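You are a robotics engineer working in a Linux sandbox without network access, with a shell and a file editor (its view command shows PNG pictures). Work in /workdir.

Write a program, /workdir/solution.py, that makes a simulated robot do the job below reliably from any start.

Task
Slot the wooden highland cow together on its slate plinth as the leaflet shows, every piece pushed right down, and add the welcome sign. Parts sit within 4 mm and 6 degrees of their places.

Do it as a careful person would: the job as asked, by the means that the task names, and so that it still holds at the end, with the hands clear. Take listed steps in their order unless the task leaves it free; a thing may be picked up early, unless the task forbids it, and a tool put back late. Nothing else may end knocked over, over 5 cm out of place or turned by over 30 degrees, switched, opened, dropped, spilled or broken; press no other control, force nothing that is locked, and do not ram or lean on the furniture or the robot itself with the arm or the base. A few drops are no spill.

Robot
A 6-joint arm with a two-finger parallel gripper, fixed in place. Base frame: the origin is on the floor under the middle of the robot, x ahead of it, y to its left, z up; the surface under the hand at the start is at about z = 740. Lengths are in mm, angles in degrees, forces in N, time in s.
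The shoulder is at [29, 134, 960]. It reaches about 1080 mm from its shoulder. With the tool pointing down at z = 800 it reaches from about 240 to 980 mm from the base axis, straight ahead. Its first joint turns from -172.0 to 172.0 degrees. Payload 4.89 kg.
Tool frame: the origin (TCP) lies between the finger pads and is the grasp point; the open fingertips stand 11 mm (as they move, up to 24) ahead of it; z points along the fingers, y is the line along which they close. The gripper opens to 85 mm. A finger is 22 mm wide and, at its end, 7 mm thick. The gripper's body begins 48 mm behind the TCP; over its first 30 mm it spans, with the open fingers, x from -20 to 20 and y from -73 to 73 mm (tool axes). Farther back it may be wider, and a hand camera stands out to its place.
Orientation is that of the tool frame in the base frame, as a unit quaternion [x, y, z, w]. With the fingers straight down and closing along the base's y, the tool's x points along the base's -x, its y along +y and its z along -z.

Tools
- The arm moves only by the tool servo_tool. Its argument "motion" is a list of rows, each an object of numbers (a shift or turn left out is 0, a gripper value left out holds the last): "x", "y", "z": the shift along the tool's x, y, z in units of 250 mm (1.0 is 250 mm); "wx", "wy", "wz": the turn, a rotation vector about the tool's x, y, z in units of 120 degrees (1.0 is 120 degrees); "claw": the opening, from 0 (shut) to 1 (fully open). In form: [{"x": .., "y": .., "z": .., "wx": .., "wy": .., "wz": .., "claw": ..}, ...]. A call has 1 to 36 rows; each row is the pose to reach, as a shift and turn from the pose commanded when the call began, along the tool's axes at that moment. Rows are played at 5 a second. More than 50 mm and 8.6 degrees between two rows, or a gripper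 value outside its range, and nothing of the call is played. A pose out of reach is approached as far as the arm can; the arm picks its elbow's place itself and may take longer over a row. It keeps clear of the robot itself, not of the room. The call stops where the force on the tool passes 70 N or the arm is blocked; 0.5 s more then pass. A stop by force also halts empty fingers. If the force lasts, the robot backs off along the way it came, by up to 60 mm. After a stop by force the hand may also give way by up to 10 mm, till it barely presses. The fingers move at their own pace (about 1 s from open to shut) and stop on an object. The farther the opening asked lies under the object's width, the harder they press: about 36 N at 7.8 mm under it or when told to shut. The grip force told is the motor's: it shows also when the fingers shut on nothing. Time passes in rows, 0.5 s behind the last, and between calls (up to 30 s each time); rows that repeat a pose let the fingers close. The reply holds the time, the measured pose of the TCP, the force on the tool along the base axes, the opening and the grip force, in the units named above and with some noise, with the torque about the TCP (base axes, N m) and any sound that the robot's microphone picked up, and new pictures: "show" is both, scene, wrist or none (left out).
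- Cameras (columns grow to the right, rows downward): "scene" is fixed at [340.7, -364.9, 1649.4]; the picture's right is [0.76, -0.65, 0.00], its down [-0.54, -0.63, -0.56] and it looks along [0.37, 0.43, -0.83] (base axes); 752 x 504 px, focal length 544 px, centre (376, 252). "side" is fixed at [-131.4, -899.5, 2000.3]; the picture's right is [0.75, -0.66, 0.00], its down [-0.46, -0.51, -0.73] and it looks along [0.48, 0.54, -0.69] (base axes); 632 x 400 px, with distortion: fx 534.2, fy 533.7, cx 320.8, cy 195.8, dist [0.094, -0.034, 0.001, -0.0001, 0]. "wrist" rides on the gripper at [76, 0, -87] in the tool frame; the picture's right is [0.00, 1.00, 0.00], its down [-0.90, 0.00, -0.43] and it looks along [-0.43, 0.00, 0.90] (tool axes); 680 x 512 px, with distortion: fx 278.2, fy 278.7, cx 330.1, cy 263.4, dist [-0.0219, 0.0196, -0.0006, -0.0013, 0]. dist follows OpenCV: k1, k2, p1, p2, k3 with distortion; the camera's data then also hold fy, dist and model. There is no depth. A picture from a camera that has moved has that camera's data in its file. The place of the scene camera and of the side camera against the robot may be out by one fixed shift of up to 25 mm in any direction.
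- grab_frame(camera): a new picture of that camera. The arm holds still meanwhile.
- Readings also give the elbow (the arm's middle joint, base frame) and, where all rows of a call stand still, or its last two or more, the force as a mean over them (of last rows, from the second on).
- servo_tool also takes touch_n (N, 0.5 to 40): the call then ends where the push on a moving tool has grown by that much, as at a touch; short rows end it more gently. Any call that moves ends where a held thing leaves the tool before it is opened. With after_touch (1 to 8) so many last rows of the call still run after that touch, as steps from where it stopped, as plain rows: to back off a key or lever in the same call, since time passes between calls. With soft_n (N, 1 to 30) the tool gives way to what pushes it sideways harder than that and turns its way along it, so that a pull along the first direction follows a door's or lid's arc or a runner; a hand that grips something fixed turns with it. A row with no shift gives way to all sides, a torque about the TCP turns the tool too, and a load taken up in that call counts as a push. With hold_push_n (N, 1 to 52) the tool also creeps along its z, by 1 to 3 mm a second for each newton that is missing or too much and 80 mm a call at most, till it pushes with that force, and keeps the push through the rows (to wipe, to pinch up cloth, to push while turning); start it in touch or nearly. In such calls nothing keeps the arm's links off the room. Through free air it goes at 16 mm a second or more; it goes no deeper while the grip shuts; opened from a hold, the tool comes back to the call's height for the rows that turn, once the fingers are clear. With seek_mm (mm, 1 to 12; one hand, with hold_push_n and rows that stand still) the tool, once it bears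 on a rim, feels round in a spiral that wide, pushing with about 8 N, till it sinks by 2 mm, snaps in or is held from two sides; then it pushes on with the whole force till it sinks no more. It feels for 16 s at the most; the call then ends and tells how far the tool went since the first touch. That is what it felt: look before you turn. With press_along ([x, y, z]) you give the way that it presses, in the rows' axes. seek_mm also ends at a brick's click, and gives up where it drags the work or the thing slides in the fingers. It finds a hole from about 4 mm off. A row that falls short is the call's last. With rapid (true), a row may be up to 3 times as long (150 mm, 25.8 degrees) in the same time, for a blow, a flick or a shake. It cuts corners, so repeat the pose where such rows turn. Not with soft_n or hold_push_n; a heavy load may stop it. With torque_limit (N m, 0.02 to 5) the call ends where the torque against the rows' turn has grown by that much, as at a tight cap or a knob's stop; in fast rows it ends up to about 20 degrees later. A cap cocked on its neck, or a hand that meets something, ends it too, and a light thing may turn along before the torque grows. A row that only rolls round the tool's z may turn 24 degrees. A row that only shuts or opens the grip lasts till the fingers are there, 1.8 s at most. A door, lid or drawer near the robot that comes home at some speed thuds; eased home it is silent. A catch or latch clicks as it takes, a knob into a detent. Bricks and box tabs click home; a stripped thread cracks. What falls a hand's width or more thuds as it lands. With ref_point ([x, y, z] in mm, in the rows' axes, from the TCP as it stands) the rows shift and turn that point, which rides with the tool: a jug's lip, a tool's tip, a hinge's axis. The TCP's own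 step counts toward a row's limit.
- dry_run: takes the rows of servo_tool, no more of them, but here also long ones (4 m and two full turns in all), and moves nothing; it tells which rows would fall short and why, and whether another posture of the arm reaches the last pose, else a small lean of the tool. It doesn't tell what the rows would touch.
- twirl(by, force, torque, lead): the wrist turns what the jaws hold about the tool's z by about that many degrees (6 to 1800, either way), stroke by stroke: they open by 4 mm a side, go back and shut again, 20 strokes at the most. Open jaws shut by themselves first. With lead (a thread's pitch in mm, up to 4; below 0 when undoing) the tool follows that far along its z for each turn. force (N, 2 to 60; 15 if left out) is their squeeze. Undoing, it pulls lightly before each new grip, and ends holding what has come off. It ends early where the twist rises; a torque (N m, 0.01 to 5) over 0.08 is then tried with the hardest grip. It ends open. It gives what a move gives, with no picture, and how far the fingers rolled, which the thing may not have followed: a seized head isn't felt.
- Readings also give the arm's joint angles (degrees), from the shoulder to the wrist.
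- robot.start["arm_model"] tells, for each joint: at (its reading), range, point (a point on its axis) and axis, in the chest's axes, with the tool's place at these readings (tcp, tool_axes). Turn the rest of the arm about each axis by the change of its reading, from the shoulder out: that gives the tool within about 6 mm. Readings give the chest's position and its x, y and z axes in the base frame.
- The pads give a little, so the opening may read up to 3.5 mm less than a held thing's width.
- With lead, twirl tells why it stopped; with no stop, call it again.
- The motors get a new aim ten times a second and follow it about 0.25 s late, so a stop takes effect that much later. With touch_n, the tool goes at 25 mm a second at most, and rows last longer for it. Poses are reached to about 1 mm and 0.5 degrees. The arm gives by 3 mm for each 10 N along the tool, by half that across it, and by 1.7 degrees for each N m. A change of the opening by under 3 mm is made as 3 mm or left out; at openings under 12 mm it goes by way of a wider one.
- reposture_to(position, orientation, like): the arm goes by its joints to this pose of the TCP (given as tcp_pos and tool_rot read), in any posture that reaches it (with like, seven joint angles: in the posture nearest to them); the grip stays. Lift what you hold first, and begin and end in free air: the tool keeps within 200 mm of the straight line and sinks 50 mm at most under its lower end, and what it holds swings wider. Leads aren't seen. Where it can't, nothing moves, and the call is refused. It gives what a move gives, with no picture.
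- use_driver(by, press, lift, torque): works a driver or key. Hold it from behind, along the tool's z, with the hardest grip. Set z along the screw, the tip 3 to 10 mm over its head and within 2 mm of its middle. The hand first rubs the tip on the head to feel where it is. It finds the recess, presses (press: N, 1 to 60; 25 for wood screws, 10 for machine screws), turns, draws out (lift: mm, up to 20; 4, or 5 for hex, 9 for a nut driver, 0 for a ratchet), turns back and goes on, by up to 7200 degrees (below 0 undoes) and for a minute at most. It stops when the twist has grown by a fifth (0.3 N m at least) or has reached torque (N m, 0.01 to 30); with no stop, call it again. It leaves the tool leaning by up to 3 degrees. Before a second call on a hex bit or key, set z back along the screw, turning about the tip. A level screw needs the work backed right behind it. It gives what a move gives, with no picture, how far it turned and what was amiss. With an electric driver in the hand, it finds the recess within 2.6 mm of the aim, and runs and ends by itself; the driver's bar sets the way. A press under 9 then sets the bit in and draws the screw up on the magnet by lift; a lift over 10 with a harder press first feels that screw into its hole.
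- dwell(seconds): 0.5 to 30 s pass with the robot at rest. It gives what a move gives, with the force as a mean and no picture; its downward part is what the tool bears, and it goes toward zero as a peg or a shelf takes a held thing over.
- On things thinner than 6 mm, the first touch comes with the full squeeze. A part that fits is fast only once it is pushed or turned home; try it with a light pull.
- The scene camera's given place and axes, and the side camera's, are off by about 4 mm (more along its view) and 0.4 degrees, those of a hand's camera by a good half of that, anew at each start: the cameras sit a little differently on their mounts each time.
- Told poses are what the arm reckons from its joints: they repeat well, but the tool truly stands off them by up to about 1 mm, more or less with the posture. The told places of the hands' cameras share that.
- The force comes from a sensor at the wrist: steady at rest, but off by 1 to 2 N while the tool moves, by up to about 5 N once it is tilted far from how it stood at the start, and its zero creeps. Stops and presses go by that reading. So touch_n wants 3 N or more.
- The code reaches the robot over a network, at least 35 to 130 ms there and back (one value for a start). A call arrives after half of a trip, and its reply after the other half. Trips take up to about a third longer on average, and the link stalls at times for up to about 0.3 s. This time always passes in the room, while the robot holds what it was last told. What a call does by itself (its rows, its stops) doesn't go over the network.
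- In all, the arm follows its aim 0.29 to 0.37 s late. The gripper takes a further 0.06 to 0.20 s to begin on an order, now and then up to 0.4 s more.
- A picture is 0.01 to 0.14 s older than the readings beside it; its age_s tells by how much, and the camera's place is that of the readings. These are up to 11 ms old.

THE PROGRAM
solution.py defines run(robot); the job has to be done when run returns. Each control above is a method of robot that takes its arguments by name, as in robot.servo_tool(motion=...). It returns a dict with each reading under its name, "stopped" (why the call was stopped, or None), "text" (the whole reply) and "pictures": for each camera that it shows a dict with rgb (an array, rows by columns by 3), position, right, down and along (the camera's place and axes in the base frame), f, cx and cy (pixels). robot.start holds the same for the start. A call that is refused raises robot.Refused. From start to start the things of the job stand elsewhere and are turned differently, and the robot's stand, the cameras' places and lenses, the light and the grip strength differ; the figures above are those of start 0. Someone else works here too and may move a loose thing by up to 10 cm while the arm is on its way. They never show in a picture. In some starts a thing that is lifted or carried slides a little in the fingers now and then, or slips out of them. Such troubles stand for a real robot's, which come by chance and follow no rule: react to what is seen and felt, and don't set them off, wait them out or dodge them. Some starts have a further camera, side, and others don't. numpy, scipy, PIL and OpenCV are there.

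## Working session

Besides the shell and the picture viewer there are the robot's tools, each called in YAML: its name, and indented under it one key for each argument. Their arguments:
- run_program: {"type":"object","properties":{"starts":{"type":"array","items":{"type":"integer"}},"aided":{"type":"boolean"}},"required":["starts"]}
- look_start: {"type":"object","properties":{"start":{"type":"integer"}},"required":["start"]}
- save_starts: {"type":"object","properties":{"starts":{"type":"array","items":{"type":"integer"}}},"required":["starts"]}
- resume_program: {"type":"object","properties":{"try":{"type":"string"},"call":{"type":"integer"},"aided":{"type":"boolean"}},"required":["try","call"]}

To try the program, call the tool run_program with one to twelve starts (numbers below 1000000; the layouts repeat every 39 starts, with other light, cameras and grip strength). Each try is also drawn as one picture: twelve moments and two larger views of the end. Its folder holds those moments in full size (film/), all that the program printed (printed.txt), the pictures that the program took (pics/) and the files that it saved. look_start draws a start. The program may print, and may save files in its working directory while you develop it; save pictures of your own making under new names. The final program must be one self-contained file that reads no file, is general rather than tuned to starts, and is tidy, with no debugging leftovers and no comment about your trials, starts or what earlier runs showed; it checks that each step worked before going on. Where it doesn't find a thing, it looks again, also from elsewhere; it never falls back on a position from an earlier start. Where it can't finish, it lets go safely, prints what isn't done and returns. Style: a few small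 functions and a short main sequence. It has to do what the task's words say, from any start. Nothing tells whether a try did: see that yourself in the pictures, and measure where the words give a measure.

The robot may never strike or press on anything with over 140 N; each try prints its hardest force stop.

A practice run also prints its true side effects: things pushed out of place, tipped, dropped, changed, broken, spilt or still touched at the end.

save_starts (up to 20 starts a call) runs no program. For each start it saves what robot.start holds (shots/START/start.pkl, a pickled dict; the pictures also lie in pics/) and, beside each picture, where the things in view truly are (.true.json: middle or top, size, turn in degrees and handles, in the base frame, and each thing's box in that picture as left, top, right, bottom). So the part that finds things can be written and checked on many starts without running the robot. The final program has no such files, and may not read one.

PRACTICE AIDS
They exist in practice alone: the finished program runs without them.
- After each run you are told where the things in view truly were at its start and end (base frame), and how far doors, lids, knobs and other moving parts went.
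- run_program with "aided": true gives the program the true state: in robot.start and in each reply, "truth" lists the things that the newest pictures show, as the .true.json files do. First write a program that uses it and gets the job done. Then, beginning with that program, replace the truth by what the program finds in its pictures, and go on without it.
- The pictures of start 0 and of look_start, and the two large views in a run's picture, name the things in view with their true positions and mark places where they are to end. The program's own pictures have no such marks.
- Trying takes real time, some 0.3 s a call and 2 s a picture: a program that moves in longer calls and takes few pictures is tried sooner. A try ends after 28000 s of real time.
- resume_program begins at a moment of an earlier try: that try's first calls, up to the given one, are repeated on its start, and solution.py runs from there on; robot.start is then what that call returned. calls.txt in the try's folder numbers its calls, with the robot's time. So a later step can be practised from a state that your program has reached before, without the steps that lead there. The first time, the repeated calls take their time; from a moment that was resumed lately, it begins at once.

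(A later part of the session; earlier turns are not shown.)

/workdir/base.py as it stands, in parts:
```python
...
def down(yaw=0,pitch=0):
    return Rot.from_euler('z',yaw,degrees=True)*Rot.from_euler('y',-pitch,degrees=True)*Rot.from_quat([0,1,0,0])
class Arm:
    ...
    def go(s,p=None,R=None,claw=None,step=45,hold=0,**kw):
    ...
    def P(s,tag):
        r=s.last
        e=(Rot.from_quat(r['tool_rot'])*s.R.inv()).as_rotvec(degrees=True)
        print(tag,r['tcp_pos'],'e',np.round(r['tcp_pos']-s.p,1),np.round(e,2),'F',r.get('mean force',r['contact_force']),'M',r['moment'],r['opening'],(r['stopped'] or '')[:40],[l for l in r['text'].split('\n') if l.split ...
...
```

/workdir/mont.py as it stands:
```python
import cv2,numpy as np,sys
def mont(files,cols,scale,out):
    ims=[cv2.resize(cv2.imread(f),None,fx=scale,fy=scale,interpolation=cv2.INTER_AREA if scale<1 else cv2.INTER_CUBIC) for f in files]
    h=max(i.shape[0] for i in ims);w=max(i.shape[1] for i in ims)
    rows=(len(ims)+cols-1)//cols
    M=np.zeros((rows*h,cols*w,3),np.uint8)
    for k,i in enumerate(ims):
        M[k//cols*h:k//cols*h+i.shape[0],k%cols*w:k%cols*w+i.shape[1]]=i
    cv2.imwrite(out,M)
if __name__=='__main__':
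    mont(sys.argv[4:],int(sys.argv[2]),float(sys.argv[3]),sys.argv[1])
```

run_program:
  starts: [7]

```text
start 7: the program ran to its end; ended at 8 s after 3 calls; force stops 0; side effects: none; picture: runs/010_start7/film.png
truly, at the start (base frame, mm): large rib middle [781.0, 267.0, 794.0], turned -25.0 degrees; pair of legs middle [767.0, 236.0, 790.0], turned -25.0 degrees; cow face middle [753.0, 205.0, 780.0], turned -25.0 degrees; small rib middle [739.0, 174.0, 783.0], turned -25.0 degrees; cow muzzle middle [725.0, 143.0, 767.0], turned -25.0 degrees; medium rib middle [711.0, 112.0, 789.0], turned -25.0 degrees; cow tail middle [755.0, -301.0, 778.0], turned -9.0 degrees; medium rib middle [750.0, -335.0, 789.0], turned -9.0 degrees; pair of horns middle [744.0, -368.0, 783.0], turned -9.0 degrees; pair of legs middle [739.0, -402.0, 790.0], turned -9.0 degrees; small rib middle [734.0, -435.0, 783.0], turned -9.0 degrees; cow fringe middle [728.0, -469.0, 769.0], turned -9.0 degrees; large rib middle [723.0, -503.0, 794.0], turned -9.0 degrees; cow backbone middle [913.0, 215.0, 783.0], turned -85.0 degrees; welcome sign middle [851.0, -346.0, 765.0], turned -89.0 degrees; slotted holder middle [739.0, -402.0, 749.0], turned -99.0 degrees
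truly, at the end (base frame, mm): large rib middle [781.0, 267.0, 794.0], turned -25.0 degrees; pair of legs middle [767.0, 236.0, 790.0], turned -25.0 degrees; cow face middle [753.0, 205.0, 780.0], turned -25.0 degrees; small rib middle [739.0, 174.0, 783.0], turned -25.0 degrees; cow muzzle middle [725.0, 143.0, 767.0], turned -25.0 degrees; medium rib middle [711.0, 112.0, 789.0], turned -25.0 degrees; cow tail middle [755.0, -301.0, 778.0], turned -9.0 degrees; medium rib middle [750.0, -335.0, 789.0], turned -9.0 degrees; pair of horns middle [744.0, -368.0, 783.0], turned -9.0 degrees; pair of legs middle [739.0, -402.0, 790.0], turned -9.0 degrees; small rib middle [734.0, -435.0, 783.0], turned -9.0 degrees; cow fringe middle [728.0, -469.0, 769.0], turned -9.0 degrees; large rib middle [723.0, -503.0, 794.0], turned -9.0 degrees; cow backbone middle [913.0, 215.0, 783.0], turned -85.0 degrees; welcome sign middle [851.0, -346.0, 765.0], turned -89.0 degrees
show [362.6, 323.1, 1171.3] e [ 0.1  0.  -0.1] [ 0.15 -0.04 -0.23] F [-0.6, 0.23, 0.09] M [-0.01, -0.04, 0.04] 12.0  []
```

```bash
cd /workdir; python3 -c "
import cv2,glob,numpy as np
i=cv2.imread(sorted(glob.glob('runs/010_start7/pics/*scene.png'))[-1])[100:420,216:536]
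i=(255*(i/255.)**0.6).astype(np.uint8)
cv2.imwrite('v/a.png',cv2.resize(i,None,fx=3,fy=3,interpolation=cv2.INTER_CUBIC))"
```

```text
(no output)
```

View /workdir/v/a.png

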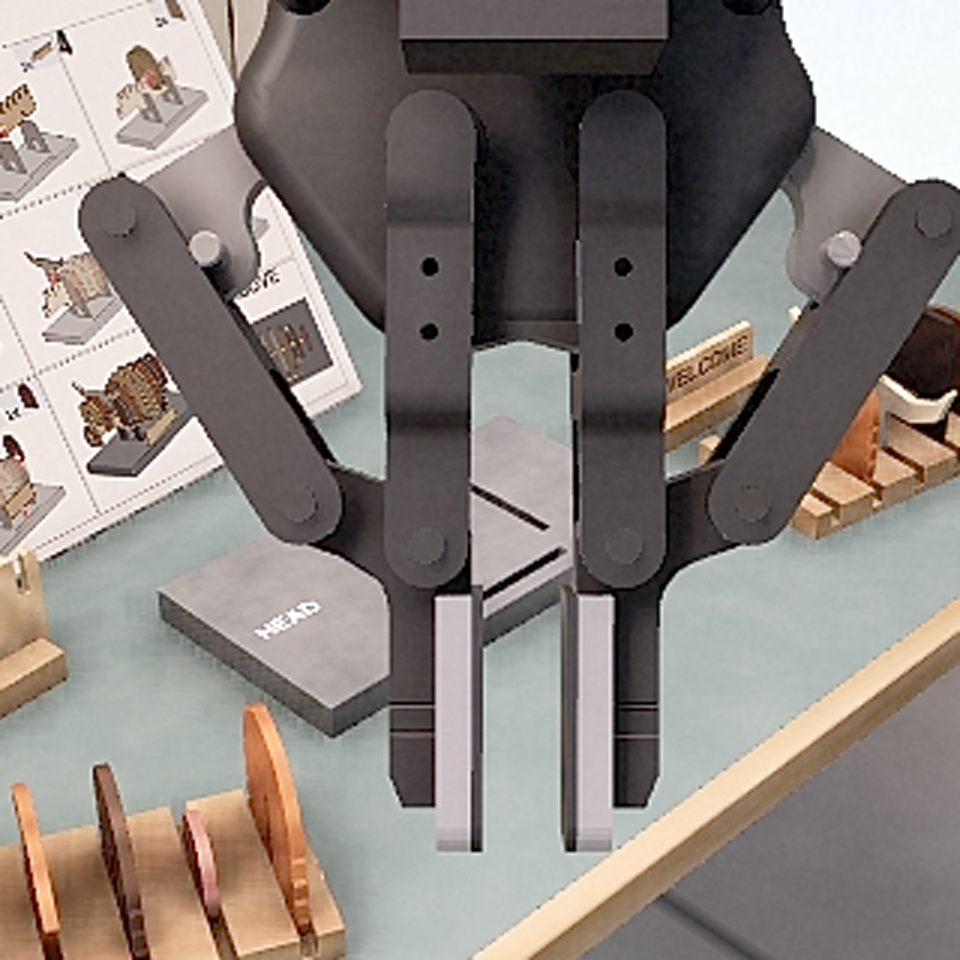

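```bash
cd /workdir
cat > aided.py <<'E'
def reach(p,R):
    z=R.apply([0,0,1]);W=np.array(p)-242*z-[60,0,960]
    az=np.arctan2(W[1],W[0])-np.arcsin(134/np.hypot(W[0],W[1]))
    n=np.array([-np.sin(az),np.cos(az),0]);u=np.cross(z,n);u/=np.linalg.norm(u)
    return np.linalg.norm(W-100*u-134*n)
def RZ(a): return Rot.from_euler('z',a,degrees=True)
def RX(a): return Rot.from_euler('x',a,degrees=True)
def RY(a): return Rot.from_euler('y',a,degrees=True)
FLIP=Rot.from_quat([0,1,0,0])
#            height, slot, u, floor, mouth
K={'large rib':(97,53,42,65),'medium rib':(86,49,42,65),'small rib':(74,44,42,65),'cow tail':(64,36,42,65),'pair of horns':(56,22,55,75),
   'cow face':(68,30,50,75),'cow fringe':(47,15,61,75),'cow muzzle':(43,22,32,47)}
def run(robot):
    a=Arm(robot)
    def truth(cam='scene'): return robot.grab_frame(camera=cam)['truth']
    def brief(T,f=lambda t:True): return [(t['name'],t['centre'],t['yaw'],t['tilt'],t['foot_top_z']) for t in T if f(t)]
    a.go([a.p[0],a.p[1],1000]);a.go([700,-20,1000],down(0),show='both',hold=1)
    T=list(a.last['truth']);print(brief(T,lambda t:t['size'][1]!=6),[t['size'] for t in T if 'holder' in t['name']])
    px,py,_=[t for t in T if 'plinth' in t['name']][0]['centre']
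    def safe(p,R):
        p=np.array(p,float)
        while reach(p,R)>806: p[:2]-=3*(p[:2]-[60,0])/np.linalg.norm(p[:2]-[60,0])
        return p
    def find(n,side):
        for T_ in (a.last.get('truth',[]),T,robot.start['truth']):
            c=[t for t in T_ if t['name']==n and (t['centre'][1]-py)*side>150 and t['foot_top_z'][0]<750]
            if c: return c[0]
    def pick(n,side,h,depth,u=0):
        t=find(n,side)
        for look in (0,1):
            Rp=RZ(t['yaw']);foot=np.array(t['centre'][:2]+[746.]);hand=np.array([u,0,h-depth]);best=None
            if n=='cow backbone': foot=foot+Rp.apply([30.5,0,0])
            long=n in('cow backbone','welcome sign')
            for al in np.arange(-20,21,1.):
                for be in (np.arange(0,36,1.) if long else [0]):
                    c=al*al+3*be*be
                    if best and c>=best[0]: continue
                    piv=np.array([0,-15,-6.]);Rb=Rp*RX(be);fb=foot+Rp.apply(piv)-Rb.apply(piv)
                    Rh=RY(al)*FLIP;ph=hand-Rh.apply([0,0,24.2])
                    R=Rb*Rh;g=fb+Rb.apply(ph)
                    if reach(g+Rb.apply([0,0,25]),R)<806: best=(c,al,be,R,g,Rh,ph,Rb)
            c,al,be,R,g,Rh,ph,Rb=best;up=Rb.apply([0,0,1])
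            op=16 if be==0 else 16+2*h*np.sin(np.radians(be))
            if look==0:
                a.go(safe([a.p[0],a.p[1],max(a.p[2],930)],a.R));a.go(safe([g[0],g[1],930],R),R,claw=op,show='wrist')
                t2=find(n,side)
                if t2['centre']!=t['centre']: print('MOVED',brief([t,t2]))
                t=t2
        a.go(g+up*25,R)
        a.go(g,R,step=5,hold=1,touch_n=6)
        if a.last['stopped']: a.P('blocked')
        for o in np.arange(op-6,10,-6): a.go(claw=o)
        a.go(claw=0,hold=5,show='both' if be else 'wrist');a.P(f'grip {n} al {al} be {be}')
        a.go(g+up*25,R,step=6,hold=1)
        if be: a.P(' out');print(brief(truth(),lambda t:t['name'] in(n,'grooved holder')))
        a.go(safe([g[0],g[1],885+ph[2]*.0+50],R),R)
        return Rh,ph
    def carry(foot,Rp,Rh,ph,n):
        R=Rp*Rh;p=np.array(foot)+Rp.apply(ph)
        zt=max(p[2]+10,900+ph[2])
        m=safe([a.p[0],a.p[1],zt],a.R);a.go(m);a.go([p[0],p[1],zt],R)
        a.go(p+[0,0,12]);a.go(p,step=6,hold=1,show='both')
        print(' held',n,'expect',np.round(foot,1),brief(a.last['truth'],lambda t:t['name']==n and t['foot_top_z'][0]>755 and abs(t['centre'][1]-foot[1])<40 or ('plinth' in t['name'] and t['centre'][:2]!=[px,py])))
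        if a.last['opening']<3: print('LOST',n,brief(a.last['truth'],lambda t:t['name']==n));raise SystemExit
        return p
    def insert(p,dz,ph,n):
        for k in range(4):
            a.go(p-[0,0,dz],step=3,touch_n=8)
            left=a.last['tcp_pos'][2]-(p[2]-dz)
            a.P(f' in {n} left {left:.1f}')
            if left<2.5: break
            a.go(a.p-[0,0,4],step=2,hold=2);a.P('   push')
            if a.last['tcp_pos'][2]-a.p[2]>2: 
                a.go(a.p+[0,0,4+12],step=4);a.go(a.p+a.R.apply([(1,-1,0,0)[k],(0,0,1,-1)[k],0]))
        a.go(claw=12.5,hold=3)
    def press(c,top,yaw=0):
        a.go([a.p[0],a.p[1],max(a.p[2]+10,top+24.2+8)],step=10);a.go([c[0],c[1],a.p[2]],down(yaw),claw=0,hold=2)
        a.go([c[0],c[1],top+24.2-3],step=3,touch_n=6);z0=a.last['tcp_pos'][2]-24.2
        a.go(a.p-[0,0,8],step=3,hold=2);a.P(f' press top {top} touch {z0:.1f} pressed {a.last["tcp_pos"][2]-24.2:.1f}')
        a.go([c[0],c[1],930],step=15)
    try:
        for side,y in((1,38),(-1,-58)):
            Rh,ph=pick('pair of legs',side,89,20)
            p=carry([px,py+y,764],RZ(0),Rh,ph,'pair of legs');insert(p,18,ph,'legs');a.go(a.p+[0,0,40])
        Rh,ph=pick('cow backbone',1,65,18)
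        p=carry([px,py-10,839],RZ(-90),Rh,ph,'cow backbone');insert(p,39,ph,'bb');press([px,py-10],865,-90)
        for n,side,u in(('large rib',1,12),('large rib',-1,-12),('medium rib',1,36),('medium rib',-1,-36),('small rib',1,60),('small rib',-1,-60),('pair of horns',-1,83),('cow face',1,104),('cow muzzle',1,146),('cow fringe',-1,125),('welcome sign',-1,0),('cow tail',-1,-84)):
            if n=='welcome sign':
                Rh,ph=pick(n,side,38,16)
                p=carry([px-56,py,764],RZ(-90),Rh,ph,n);insert(p,18,ph,n);a.go([a.p[0],a.p[1],930],step=15);continue
            H,sl,fl,mo=K[n];d=16;off=0
            if n=='cow muzzle': off=17;d=16
            Rh,ph=pick(n,side,H,d,off)
            p=carry([px,py-10+u,800+mo+4],RZ(0),Rh,ph,n)
            seat=800+fl-sl;tips=seat+H-d
            short=max(0,(800+mo+1.5 if not off else 842)-tips)
            insert(p,800+mo+4-seat-short,ph,n)
            press([px,py-10+u+(5 if off else 0)],seat+H)
    except SystemExit: pass
    a.go([a.p[0],a.p[1],1000]);a.go([640,py,950],down(0),claw=85,show='both',hold=3)
    print(brief(a.last['truth']))
E
cat base.py aided.py > solution.py
```

```text
(no output)
```

run_program:
  starts: [7]
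  aided: true

```text
start 7: the program ran to its end; ended at 515 s after 294 calls; force stops 2, the hardest at 76 N; side effects: none; picture: runs/011_start7/film.png
truly, at the start (base frame, mm): large rib middle [781.0, 267.0, 794.0], turned -25.0 degrees; pair of legs middle [767.0, 236.0, 790.0], turned -25.0 degrees; cow face middle [753.0, 205.0, 780.0], turned -25.0 degrees; small rib middle [739.0, 174.0, 783.0], turned -25.0 degrees; cow muzzle middle [725.0, 143.0, 767.0], turned -25.0 degrees; medium rib middle [711.0, 112.0, 789.0], turned -25.0 degrees; cow tail middle [755.0, -301.0, 778.0], turned -9.0 degrees; medium rib middle [750.0, -335.0, 789.0], turned -9.0 degrees; pair of horns middle [744.0, -368.0, 783.0], turned -9.0 degrees; pair of legs middle [739.0, -402.0, 790.0], turned -9.0 degrees; small rib middle [734.0, -435.0, 783.0], turned -9.0 degrees; cow fringe middle [728.0, -469.0, 769.0], turned -9.0 degrees; large rib middle [723.0, -503.0, 794.0], turned -9.0 degrees; cow backbone middle [913.0, 215.0, 783.0], turned -85.0 degrees; welcome sign middle [851.0, -346.0, 765.0], turned -89.0 degrees; slotted holder middle [739.0, -402.0, 749.0], turned -99.0 degrees
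truly, at the end (base frame, mm): large rib middle [840.0, -98.0, 837.0], turned 1.0 degrees; pair of legs middle [840.0, -62.0, 790.0], turned 0.0 degrees; cow face middle [839.0, -6.0, 854.0], turned 1.0 degrees; small rib middle [839.0, -50.0, 835.0], turned 1.0 degrees; cow muzzle middle [838.0, 36.0, 831.0], turned 1.0 degrees; medium rib middle [839.0, -74.0, 836.0], turned 1.0 degrees; cow tail middle [793.0, -193.0, 784.0], turned 179.0 degrees; medium rib middle [840.0, -146.0, 836.0], turned 1.0 degrees; pair of horns middle [839.0, -27.0, 871.0], turned 1.0 degrees; pair of legs middle [841.0, -158.0, 790.0], turned 0.0 degrees; small rib middle [841.0, -170.0, 835.0], turned 1.0 degrees; cow fringe middle [838.0, 15.0, 869.0], turned 1.0 degrees; large rib middle [841.0, -122.0, 837.0], turned 1.0 degrees; cow backbone middle [840.0, -79.0, 837.0], turned -89.0 degrees; welcome sign middle [786.0, -103.0, 779.0], turned -90.0 degrees; slate plinth middle [840.0, -100.0, 750.0], turned -90.0 degrees
push [830.4, -196.8, 909.0] e [-9.6 -2.8  2.4] [ 0.23 -5.84  0.57] F [-0.74, -0.05, 7.75] M [0.02, -0.05, 0.02] 6.0  ['stops so far: 2, the hardest at 76 N']
 in cow tail left 19.5 [829.9, -196.8, 910.2] e [-9.5 -2.8 -0.3] [ 0.23 -5.73  0.57] F [-0.8, 0.8, 2.7] M [-0.06, -0.05, 0.01] 6.0 stopped in row 7: the force on the tool  ['stops so far: 2, the hardest at 76 N']
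   push [829.7, -196.7, 909.0] e [-9.7 -2.7  2.5] [ 0.23 -5.84  0.57] F [-1.07, 0.18, 7.2] M [-0.01, -0.03, 0.04] 6.0  ['stops so far: 2, the hardest at 76 N']
 in cow tail left 19.4 [830.4, -196.4, 910.1] e [-9.8 -2.4  0.1] [ 0.23 -5.62  0.57] F [-0.8, 0.3, 1.9] M [-0.03, 0.02, 0.01] 6.0 stopped in row 7: the force on the tool  ['stops so far: 2, the hardest at 76 N']
   push [830.5, -196.6, 909.2] e [-9.7 -2.6  3.2] [ 0.23 -5.84  0.69] F [-1.26, 0.03, 7.25] M [0.08, -0.02, 0.05] 6.0  ['stops so far: 2, the hardest at 76 N']
 in cow tail left 19.9 [829.9, -196.0, 910.6] e [-10.2  -2.6   0.2] [ 0.23 -5.62  0.57] F [-1.1, 0.7, 2.4] M [-0.09, -0.01, 0.0] 6.0 stopped in row 7: the force on the tool  ['stops so far: 2, the hardest at 76 N']
   push [830.6, -195.8, 909.5] e [-9.5 -2.4  3.1] [ 0.23 -5.73  0.57] F [-1.9, -0.37, 7.59] M [0.03, 0.01, 0.02] 6.0  ['stops so far: 2, the hardest at 76 N']
 press top 870 touch 866.2 pressed 861.9 [832.5, -196.7, 886.1] e [-7.5 -2.7  2.9] [ 0.11 -5.84  0.57] F [-1.41, -1.12, 8.57] M [-0.03, -0.08, 0.03] 0.0  ['stops so far: 2, the hardest at 76 N']
[('large rib', [840.0, -98.0, 837.0], 1.0, 0, [789.0, 886.0]), ('pair of legs', [840.0, -62.0, 790.0], 0.0, 0, [746.0, 835.0]), ('cow face', [839.0, -6.0, 854.0], 1.0, 0, [820.0, 888.0]), ('small rib', [839.0, -50.0, 835.0], 1.0, 0, [798.0, 872.0]), ('cow muzzle', [838.0, 36.0, 831.0], 1.0, 0, [810.0, 853.0]), ('medium rib', [839.0, -74.0, 836.0], 1.0, 0, [793.0, 879.0]), ('cow tail', [793.0, -193.0, 784.0], 179.0, 93, [758.0, 809.0]), ('medium rib', [840.0, -146.0, 836.0], 1.0, 0, [793.0, 879.0]), ('pair of horns', [839.0, -27.0, 871.0], 1.0, 0, [834.0, 908.0]), ('pair of legs', [841.0, -158.0, 790.0], 0.0, 0, [746.0, 835.0]), ('small rib', [841.0, -170.0, 835.0], 1.0, 0, [798.0, 872.0]), ('cow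 fringe', [838.0, 15.0, 869.0], 1.0, 0, [846.0, 893.0]), ('large rib', [841.0, -122.0, 837.0], 1.0, 0, [789.0, 886.0]), ('cow backbone', [840.0, -79.0, 837.0], -89.0, 0, [800.0, 875.0]), ('welcome sign', [786.0, -103.0, 779.0], -90.0, 13, [759.0, 798.0]), ('slate plinth', [840.0, -100.0, 750.0], -90.0, 0, [740.0, 760.0])]
```

```bash
cd /workdir; cat runs/011_start7/printed.txt | sed 's/stopped in row/S/; s/: the force on the tool//' | cut -c1-210 | grep -v "^grip"
```

```text
[('slate plinth', [840.0, -100.0, 750.0], -90.0, 0, [740.0, 760.0])] []
 held pair of legs expect [840. -62. 764.] [('pair of legs', [840.0, -62.0, 809.0], 0.0, 0, [764.0, 853.0])]
 in legs left 0.3 [840.2, -62.3, 839.5] e [ 0.2 -0.3  0.3] [-0.11  0.11  0.23] F [-0.8, 0.3, 0.5] M [-0.05, -0.12, 0.0] 6.0  []
 held pair of legs expect [ 840. -158.  764.] [('pair of legs', [841.0, -157.0, 808.0], 0.0, 0, [763.0, 853.0])]
 in legs left 11.8 [839.9, -158.0, 851.0] e [-0.1  0.   0. ] [ 0.   -0.34  0.11] F [-0.8, -0.6, 0.3] M [0.01, -0.04, -0.01] 6.0 S 5  []
   push [839.9, -158.0, 846.9] e [-0.1  0.  -0.1] [ 0.11 -0.34  0.11] F [-0.83, -0.49, 1.16] M [-0.02, 0.0, 0.0] 6.0  []
 in legs left 0.2 [839.6, -158.0, 839.4] e [-0.4  0.   0.2] [ 0.11 -0.34  0.11] F [-0.2, -0.4, 1.1] M [0.03, 0.02, 0.0] 6.0  []
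 held cow backbone expect [ 840. -110.  839.] [('cow backbone', [840.0, -80.0, 877.0], -90.0, 0, [839.0, 915.0])]
 in bb left -0.1 [840.5, -109.8, 871.1] e [ 0.5  0.2 -0.1] [-0.24 -0.08 -0.  ] F [-0.2, -0.1, 0.3] M [-0.02, -0.03, 0.03] 6.0  []
 press top 865 touch 864.5 pressed 864.3 [841.0, -109.9, 888.5] e [ 1.   0.1 10.3] [-0.16 -0.49 -0.08] F [-2.16, 0.12, 17.94] M [0.09, -0.03, -0.02] 0.0  []
 held large rib expect [840. -98. 869.] [('large rib', [839.0, -98.0, 917.0], 0.0, 0, [869.0, 966.0])]
 in large rib left 0.2 [840.4, -98.0, 894.4] e [0.4 0.  0.2] [ 0.11  0.11 -0.23] F [0.0, -0.5, 0.5] M [0.03, -0.01, 0.0] 6.0  []
 press top 886 touch 885.6 pressed 885.2 [840.7, -97.5, 909.4] e [0.7 0.5 7.6] [ 0.11 -0.34 -0.23] F [-0.33, -0.27, 14.81] M [0.07, 0.0, 0.01] 0.0  []
 held large rib expect [ 840. -122.  869.] [('large rib', [840.0, -98.0, 837.0], 0.0, 0, [789.0, 886.0]), ('large rib', [840.0, -122.0, 917.0], 0.0, 0, [868.0, 966.0])]
 in large rib left 0.0 [840.3, -122.0, 894.2] e [0.3 0.  0. ] [ 0.11 -0.11  0.  ] F [-0.6, -0.3, 0.9] M [0.01, -0.06, 0.01] 6.0  []
 press top 886 touch 885.6 pressed 885.3 [841.0, -122.1, 909.5] e [ 1.  -0.1  7.7] [ 0.   -0.46  0.  ] F [-0.81, -0.32, 13.84] M [0.03, -0.07, 0.0] 0.0  []
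 held medium rib expect [840. -74. 869.] [('medium rib', [840.0, -74.0, 912.0], 0.0, 0, [869.0, 955.0])]
 in medium rib left -0.1 [839.7, -73.9, 890.6] e [-0.3  0.1 -0.1] [-0.23 -0.23  0.11] F [-0.4, -0.3, 0.1] M [0.05, -0.1, 0.01] 6.0  []
 press top 879 touch 878.4 pressed 878.1 [840.6, -73.7, 902.3] e [0.6 0.3 7.7] [-0.34 -0.57  0.11] F [-0.4, 0.09, 14.23] M [-0.01, -0.02, 0.01] 0.0  []
 held medium rib expect [ 840. -146.  869.] [('medium rib', [840.0, -146.0, 912.0], 0.0, 0, [869.0, 955.0])]
 in medium rib left -0.1 [840.1, -146.2, 890.6] e [ 0.1 -0.2 -0.1] [0.   0.23 0.  ] F [-0.4, 0.0, 0.5] M [-0.01, -0.06, 0.0] 6.0  []
 press top 879 touch 878.4 pressed 878.2 [841.1, -146.1, 902.4] e [ 1.1 -0.1  7.8] [-0.23 -0.34  0.  ] F [-0.47, -0.03, 14.91] M [-0.01, -0.05, 0.01] 0.0  []
 held small rib expect [840. -50. 869.] [('small rib', [840.0, -50.0, 906.0], 0.0, 0, [869.0, 943.0])]
 in small rib left 0.2 [839.9, -49.8, 890.9] e [-0.1  0.2  0.2] [ 0.23 -0.11 -0.23] F [-0.6, -0.5, 1.6] M [0.07, -0.1, 0.01] 6.0  []
 press top 872 touch 871.6 pressed 870.7 [840.9, -49.8, 894.9] e [0.9 0.2 9.7] [ 0.11 -0.57 -0.11] F [-0.4, 1.19, 18.17] M [-0.08, -0.08, 0.0] 0.0  []
 held small rib expect [ 840. -170.  869.] [('small rib', [840.0, -170.0, 906.0], 0.0, 0, [869.0, 943.0])]
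 in small rib left 0.1 [840.5, -170.1, 890.8] e [ 0.5 -0.1  0.1] [ 0.11 -0.23  0.  ] F [-0.6, 0.5, 0.6] M [-0.09, -0.09, 0.04] 6.0  []
 press top 872 touch 871.4 pressed 870.8 [841.3, -170.2, 895.0] e [ 1.3 -0.2  9.8] [ 0.   -0.57  0.  ] F [-0.9, -0.34, 17.84] M [-0.04, -0.05, 0.01] 0.0  []
 held pair of horns expect [840. -27. 879.] [('pair of horns', [841.0, -26.0, 916.0], 0.0, 0, [879.0, 953.0])]
 in pair of horns left 0.1 [840.1, -26.6, 900.8] e [0.1 0.4 0.1] [ 0.   -0.11  0.  ] F [-0.5, 0.1, -0.2] M [-0.04, -0.05, 0.02] 6.0  []
 press top 889 touch 889.4 pressed 887.2 [840.3, -26.1, 911.4] e [0.3 0.9 5.8] [ 0.11 -0.34  0.  ] F [-0.95, 2.54, 12.52] M [0.05, 0.03, -0.01] 0.0  []
 held cow face expect [840.  -6. 879.] [('cow face', [840.0, -6.0, 913.0], 0.0, 0, [879.0, 947.0])]
 in cow face left -0.9 [839.7, -5.7, 899.8] e [-0.3  0.3 -0.9] [ 0.   -0.11  0.23] F [-0.2, 0.1, -0.1] M [-0.02, -0.05, 0.03] 6.0  []
 press top 888 touch 885.7 pressed 883.1 [840.5, -3.9, 907.3] e [0.5 2.1 6.1] [ 0.23 -0.23  0.23] F [-1.12, 5.06, 12.79] M [0.12, 0.05, -0.02] 0.0  []
 held cow muzzle expect [840.  36. 851.] [('cow muzzle', [839.0, 36.0, 872.0], 0.0, 0, [850.0, 894.0])]
 in cow muzzle left -0.9 [857.0, 36.3, 865.3] e [ 0.   0.3 -0.9] [-0.11  0.23 -0.23] F [-0.5, -0.2, -0.1] M [0.02, -0.08, 0.01] 6.0  []
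 press top 853 touch 850.0 pressed 843.6 [839.8, 42.4, 867.8] e [-0.2  1.4  1.6] [ 0.    0.11 -0.11] F [0.14, 3.06, 4.76] M [0.02, -0.05, 0.02] 0.0  []
 held cow fringe expect [840.  15. 879.] [('cow fringe', [840.0, 15.0, 903.0], 0.0, 0, [879.0, 926.0])]
 in cow fringe left -0.8 [840.2, 15.0, 900.4] e [ 0.2  0.  -0.8] [ 0.11  0.   -0.11] F [-0.1, -0.6, 0.7] M [0.06, -0.01, 0.03] 6.0  []
 press top 893 touch 889.8 pressed 886.4 [840.9, 16.8, 910.6] e [0.9 1.8 4.4] [ 0.34 -0.23 -0.11] F [-0.32, 4.59, 9.19] M [0.15, -0.05, 0.02] 0.0  []
STOPPED 425.4 [ 783.7 -102.1  855.5] 6.0 S 3 passed its limit at 70 N (the readings are from after the stop); the commanded pose is now the measured one
STOPPED 428.1 [ 779.9 -103.   849.4] 6.0 S 9 passed its limit at 76 N (the readings are from after the stop); the commanded pose is now the measured one
 held welcome sign expect [ 784. -100.  764.] [('welcome sign', [782.0, -104.0, 823.0], -90.0, 6, [803.0, 842.0])]
 in welcome sign left 56.3 [778.2, -103.4, 848.5] e [-5.8 -3.4  0. ] [ 0.16 -5.84  0.49] F [-2.7, 0.2, 1.3] M [-0.02, -0.09, 0.01] 6.0 S 3  ['stops so far: 2, the hardest at 76 N']
   push [778.0, -103.2, 847.8] e [-6.  -3.2  3.3] [ 0.24 -6.4   0.49] F [-5.19, 0.02, 7.06] M [0.08, -0.3, 0.03] 6.0  ['stops so far: 2, the hardest at 76 N']
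 in welcome sign left 56.5 [777.7, -101.5, 848.7] e [-6.3 -2.3  0. ] [ 0.16 -5.68  0.49] F [-1.9, 0.2, 0.9] M [-0.07, 0.03, 0.02] 6.0 S 6  ['stops so far: 2, the hardest at 76 N']
   push [777.8, -101.1, 848.2] e [-6.2 -1.9  3.5] [ 0.16 -6.16  0.49] F [-5.87, 0.2, 6.94] M [-0.05, -0.22, 0.01] 6.0  ['stops so far: 2, the hardest at 76 N']
 in welcome sign left 57.0 [777.7, -102.4, 849.2] e [-6.3 -2.3 -0. ] [ 0.16 -5.68  0.49] F [-2.0, 0.1, 0.8] M [-0.05, 0.02, 0.02] 6.0 S 6  ['stops so far: 2, the hardest at 76 N']
   push [777.8, -102.2, 848.4] e [-6.2 -2.1  3.2] [ 0.16 -6.16  0.49] F [-5.38, 0.21, 6.79] M [0.0, -0.18, 0.03] 6.0  ['stops so far: 2, the hardest at 76 N']
 in welcome sign left 57.7 [778.7, -102.5, 849.9] e [-6.1 -2.4  0.1] [ 0.16 -5.68  0.49] F [-2.1, 0.4, 1.3] M [-0.09, 0.06, 0.02] 6.0 S 7  ['stops so far: 2, the hardest at 76 N']
   push [779.0, -101.8, 848.7] e [-5.8 -1.7  2.9] [ 0.24 -6.24  0.49] F [-5.88, 0.0, 7.13] M [0.02, -0.21, 0.04] 6.0  ['stops so far: 2, the hardest at 76 N']
 held cow tail expect [ 840. -194.  869.] [('cow tail', [826.0, -196.0, 909.0], 1.0, 0, [877.0, 941.0])]
 in cow tail left 19.9 [830.5, -196.4, 910.6] e [-9.5 -2.4  0. ] [ 0.11 -5.73  0.57] F [0.1, 0.2, 2.8] M [-0.01, -0.06, 0.0] 6.0 S 16 ['stops so far: 2, the hardest at 76 N']
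   push [830.4, -196.8, 909.0] e [-9.6 -2.8  2.4] [ 0.23 -5.84  0.57] F [-0.74, -0.05, 7.75] M [0.02, -0.05, 0.02] 6.0  ['stops so far: 2, the hardest at 76 N']
 in cow tail left 19.5 [829.9, -196.8, 910.2] e [-9.5 -2.8 -0.3] [ 0.23 -5.73  0.57] F [-0.8, 0.8, 2.7] M [-0.06, -0.05, 0.01] 6.0 S 7  ['stops so far: 2, the hardest at 76 N']
   push [829.7, -196.7, 909.0] e [-9.7 -2.7  2.5] [ 0.23 -5.84  0.57] F [-1.07, 0.18, 7.2] M [-0.01, -0.03, 0.04] 6.0  ['stops so far: 2, the hardest at 76 N']
 in cow tail left 19.4 [830.4, -196.4, 910.1] e [-9.8 -2.4  0.1] [ 0.23 -5.62  0.57] F [-0.8, 0.3, 1.9] M [-0.03, 0.02, 0.01] 6.0 S 7  ['stops so far: 2, the hardest at 76 N']
   push [830.5, -196.6, 909.2] e [-9.7 -2.6  3.2] [ 0.23 -5.84  0.69] F [-1.26, 0.03, 7.25] M [0.08, -0.02, 0.05] 6.0  ['stops so far: 2, the hardest at 76 N']
 in cow tail left 19.9 [829.9, -196.0, 910.6] e [-10.2  -2.6   0.2] [ 0.23 -5.62  0.57] F [-1.1, 0.7, 2.4] M [-0.09, -0.01, 0.0] 6.0 S 7  ['stops so far: 2, the hardest at 76 N']
   push [830.6, -195.8, 909.5] e [-9.5 -2.4  3.1] [ 0.23 -5.73  0.57] F [-1.9, -0.37, 7.59] M [0.03, 0.01, 0.02] 6.0  ['stops so far: 2, the hardest at 76 N']
 press top 870 touch 866.2 pressed 861.9 [832.5, -196.7, 886.1] e [-7.5 -2.7  2.9] [ 0.11 -5.84  0.57] F [-1.41, -1.12, 8.57] M [-0.03, -0.08, 0.03] 0.0  ['stops so far: 2, the hardest at 76 N']
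[('large rib', [840.0, -98.0, 837.0], 1.0, 0, [789.0, 886.0]), ('pair of legs', [840.0, -62.0, 790.0], 0.0, 0, [746.0, 835.0]), ('cow face', [839.0, -6.0, 854.0], 1.0, 0, [820.0, 888.0]), ('small rib', [839.0, 
```

```bash
cd /workdir; awk '$2>395 && $2<430' runs/011_start7/calls.txt | tr '\n' ';'; ls runs/011_start7/film; ls runs/011_start7/pics/*wrist.png | tail -9 | tr '\n' ' '; f=$(ls runs/011_start7/pics/*wrist.png | tail -1); g=$(ls runs/011_start7/pics/*scene.png | tail -3 | head -1); python3 mont.py v/a.png 2 1.2 $f $g
```

```text
224 395.8 s servo_tool;225 397.5 s servo_tool;226 398.9 s servo_tool;227 400.5 s servo_tool;228 402.1 s servo_tool;229 403.8 s servo_tool;230 405.0 s servo_tool;231 405.9 s servo_tool;232 410.0 s servo_tool;233 412.2 s servo_tool;234 414.2 s servo_tool;235 416.6 s servo_tool;236 418.5 s servo_tool;237 419.9 s servo_tool;238 420.8 s servo_tool;239 423.7 s servo_tool;240 425.4 s servo_tool;241 428.1 s servo_tool;242 429.5 s servo_tool;00_0s.png
01_33s.png
02_56s.png
03_87s.png
04_122s.png
05_152s.png
06_213s.png
07_263s.png
08_331s.png
09_428s.png
10_474s.png
11_515s.png
runs/011_start7/pics/249_wrist.png runs/011_start7/pics/255_wrist.png runs/011_start7/pics/264_wrist.png runs/011_start7/pics/268_wrist.png runs/011_start7/pics/274_wrist.png runs/011_start7/pics/295_wrist.png runs/011_start7/pics/298_wrist.png runs/011_start7/pics/304_wrist.png runs/011_start7/pics/329_wrist.png 
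```

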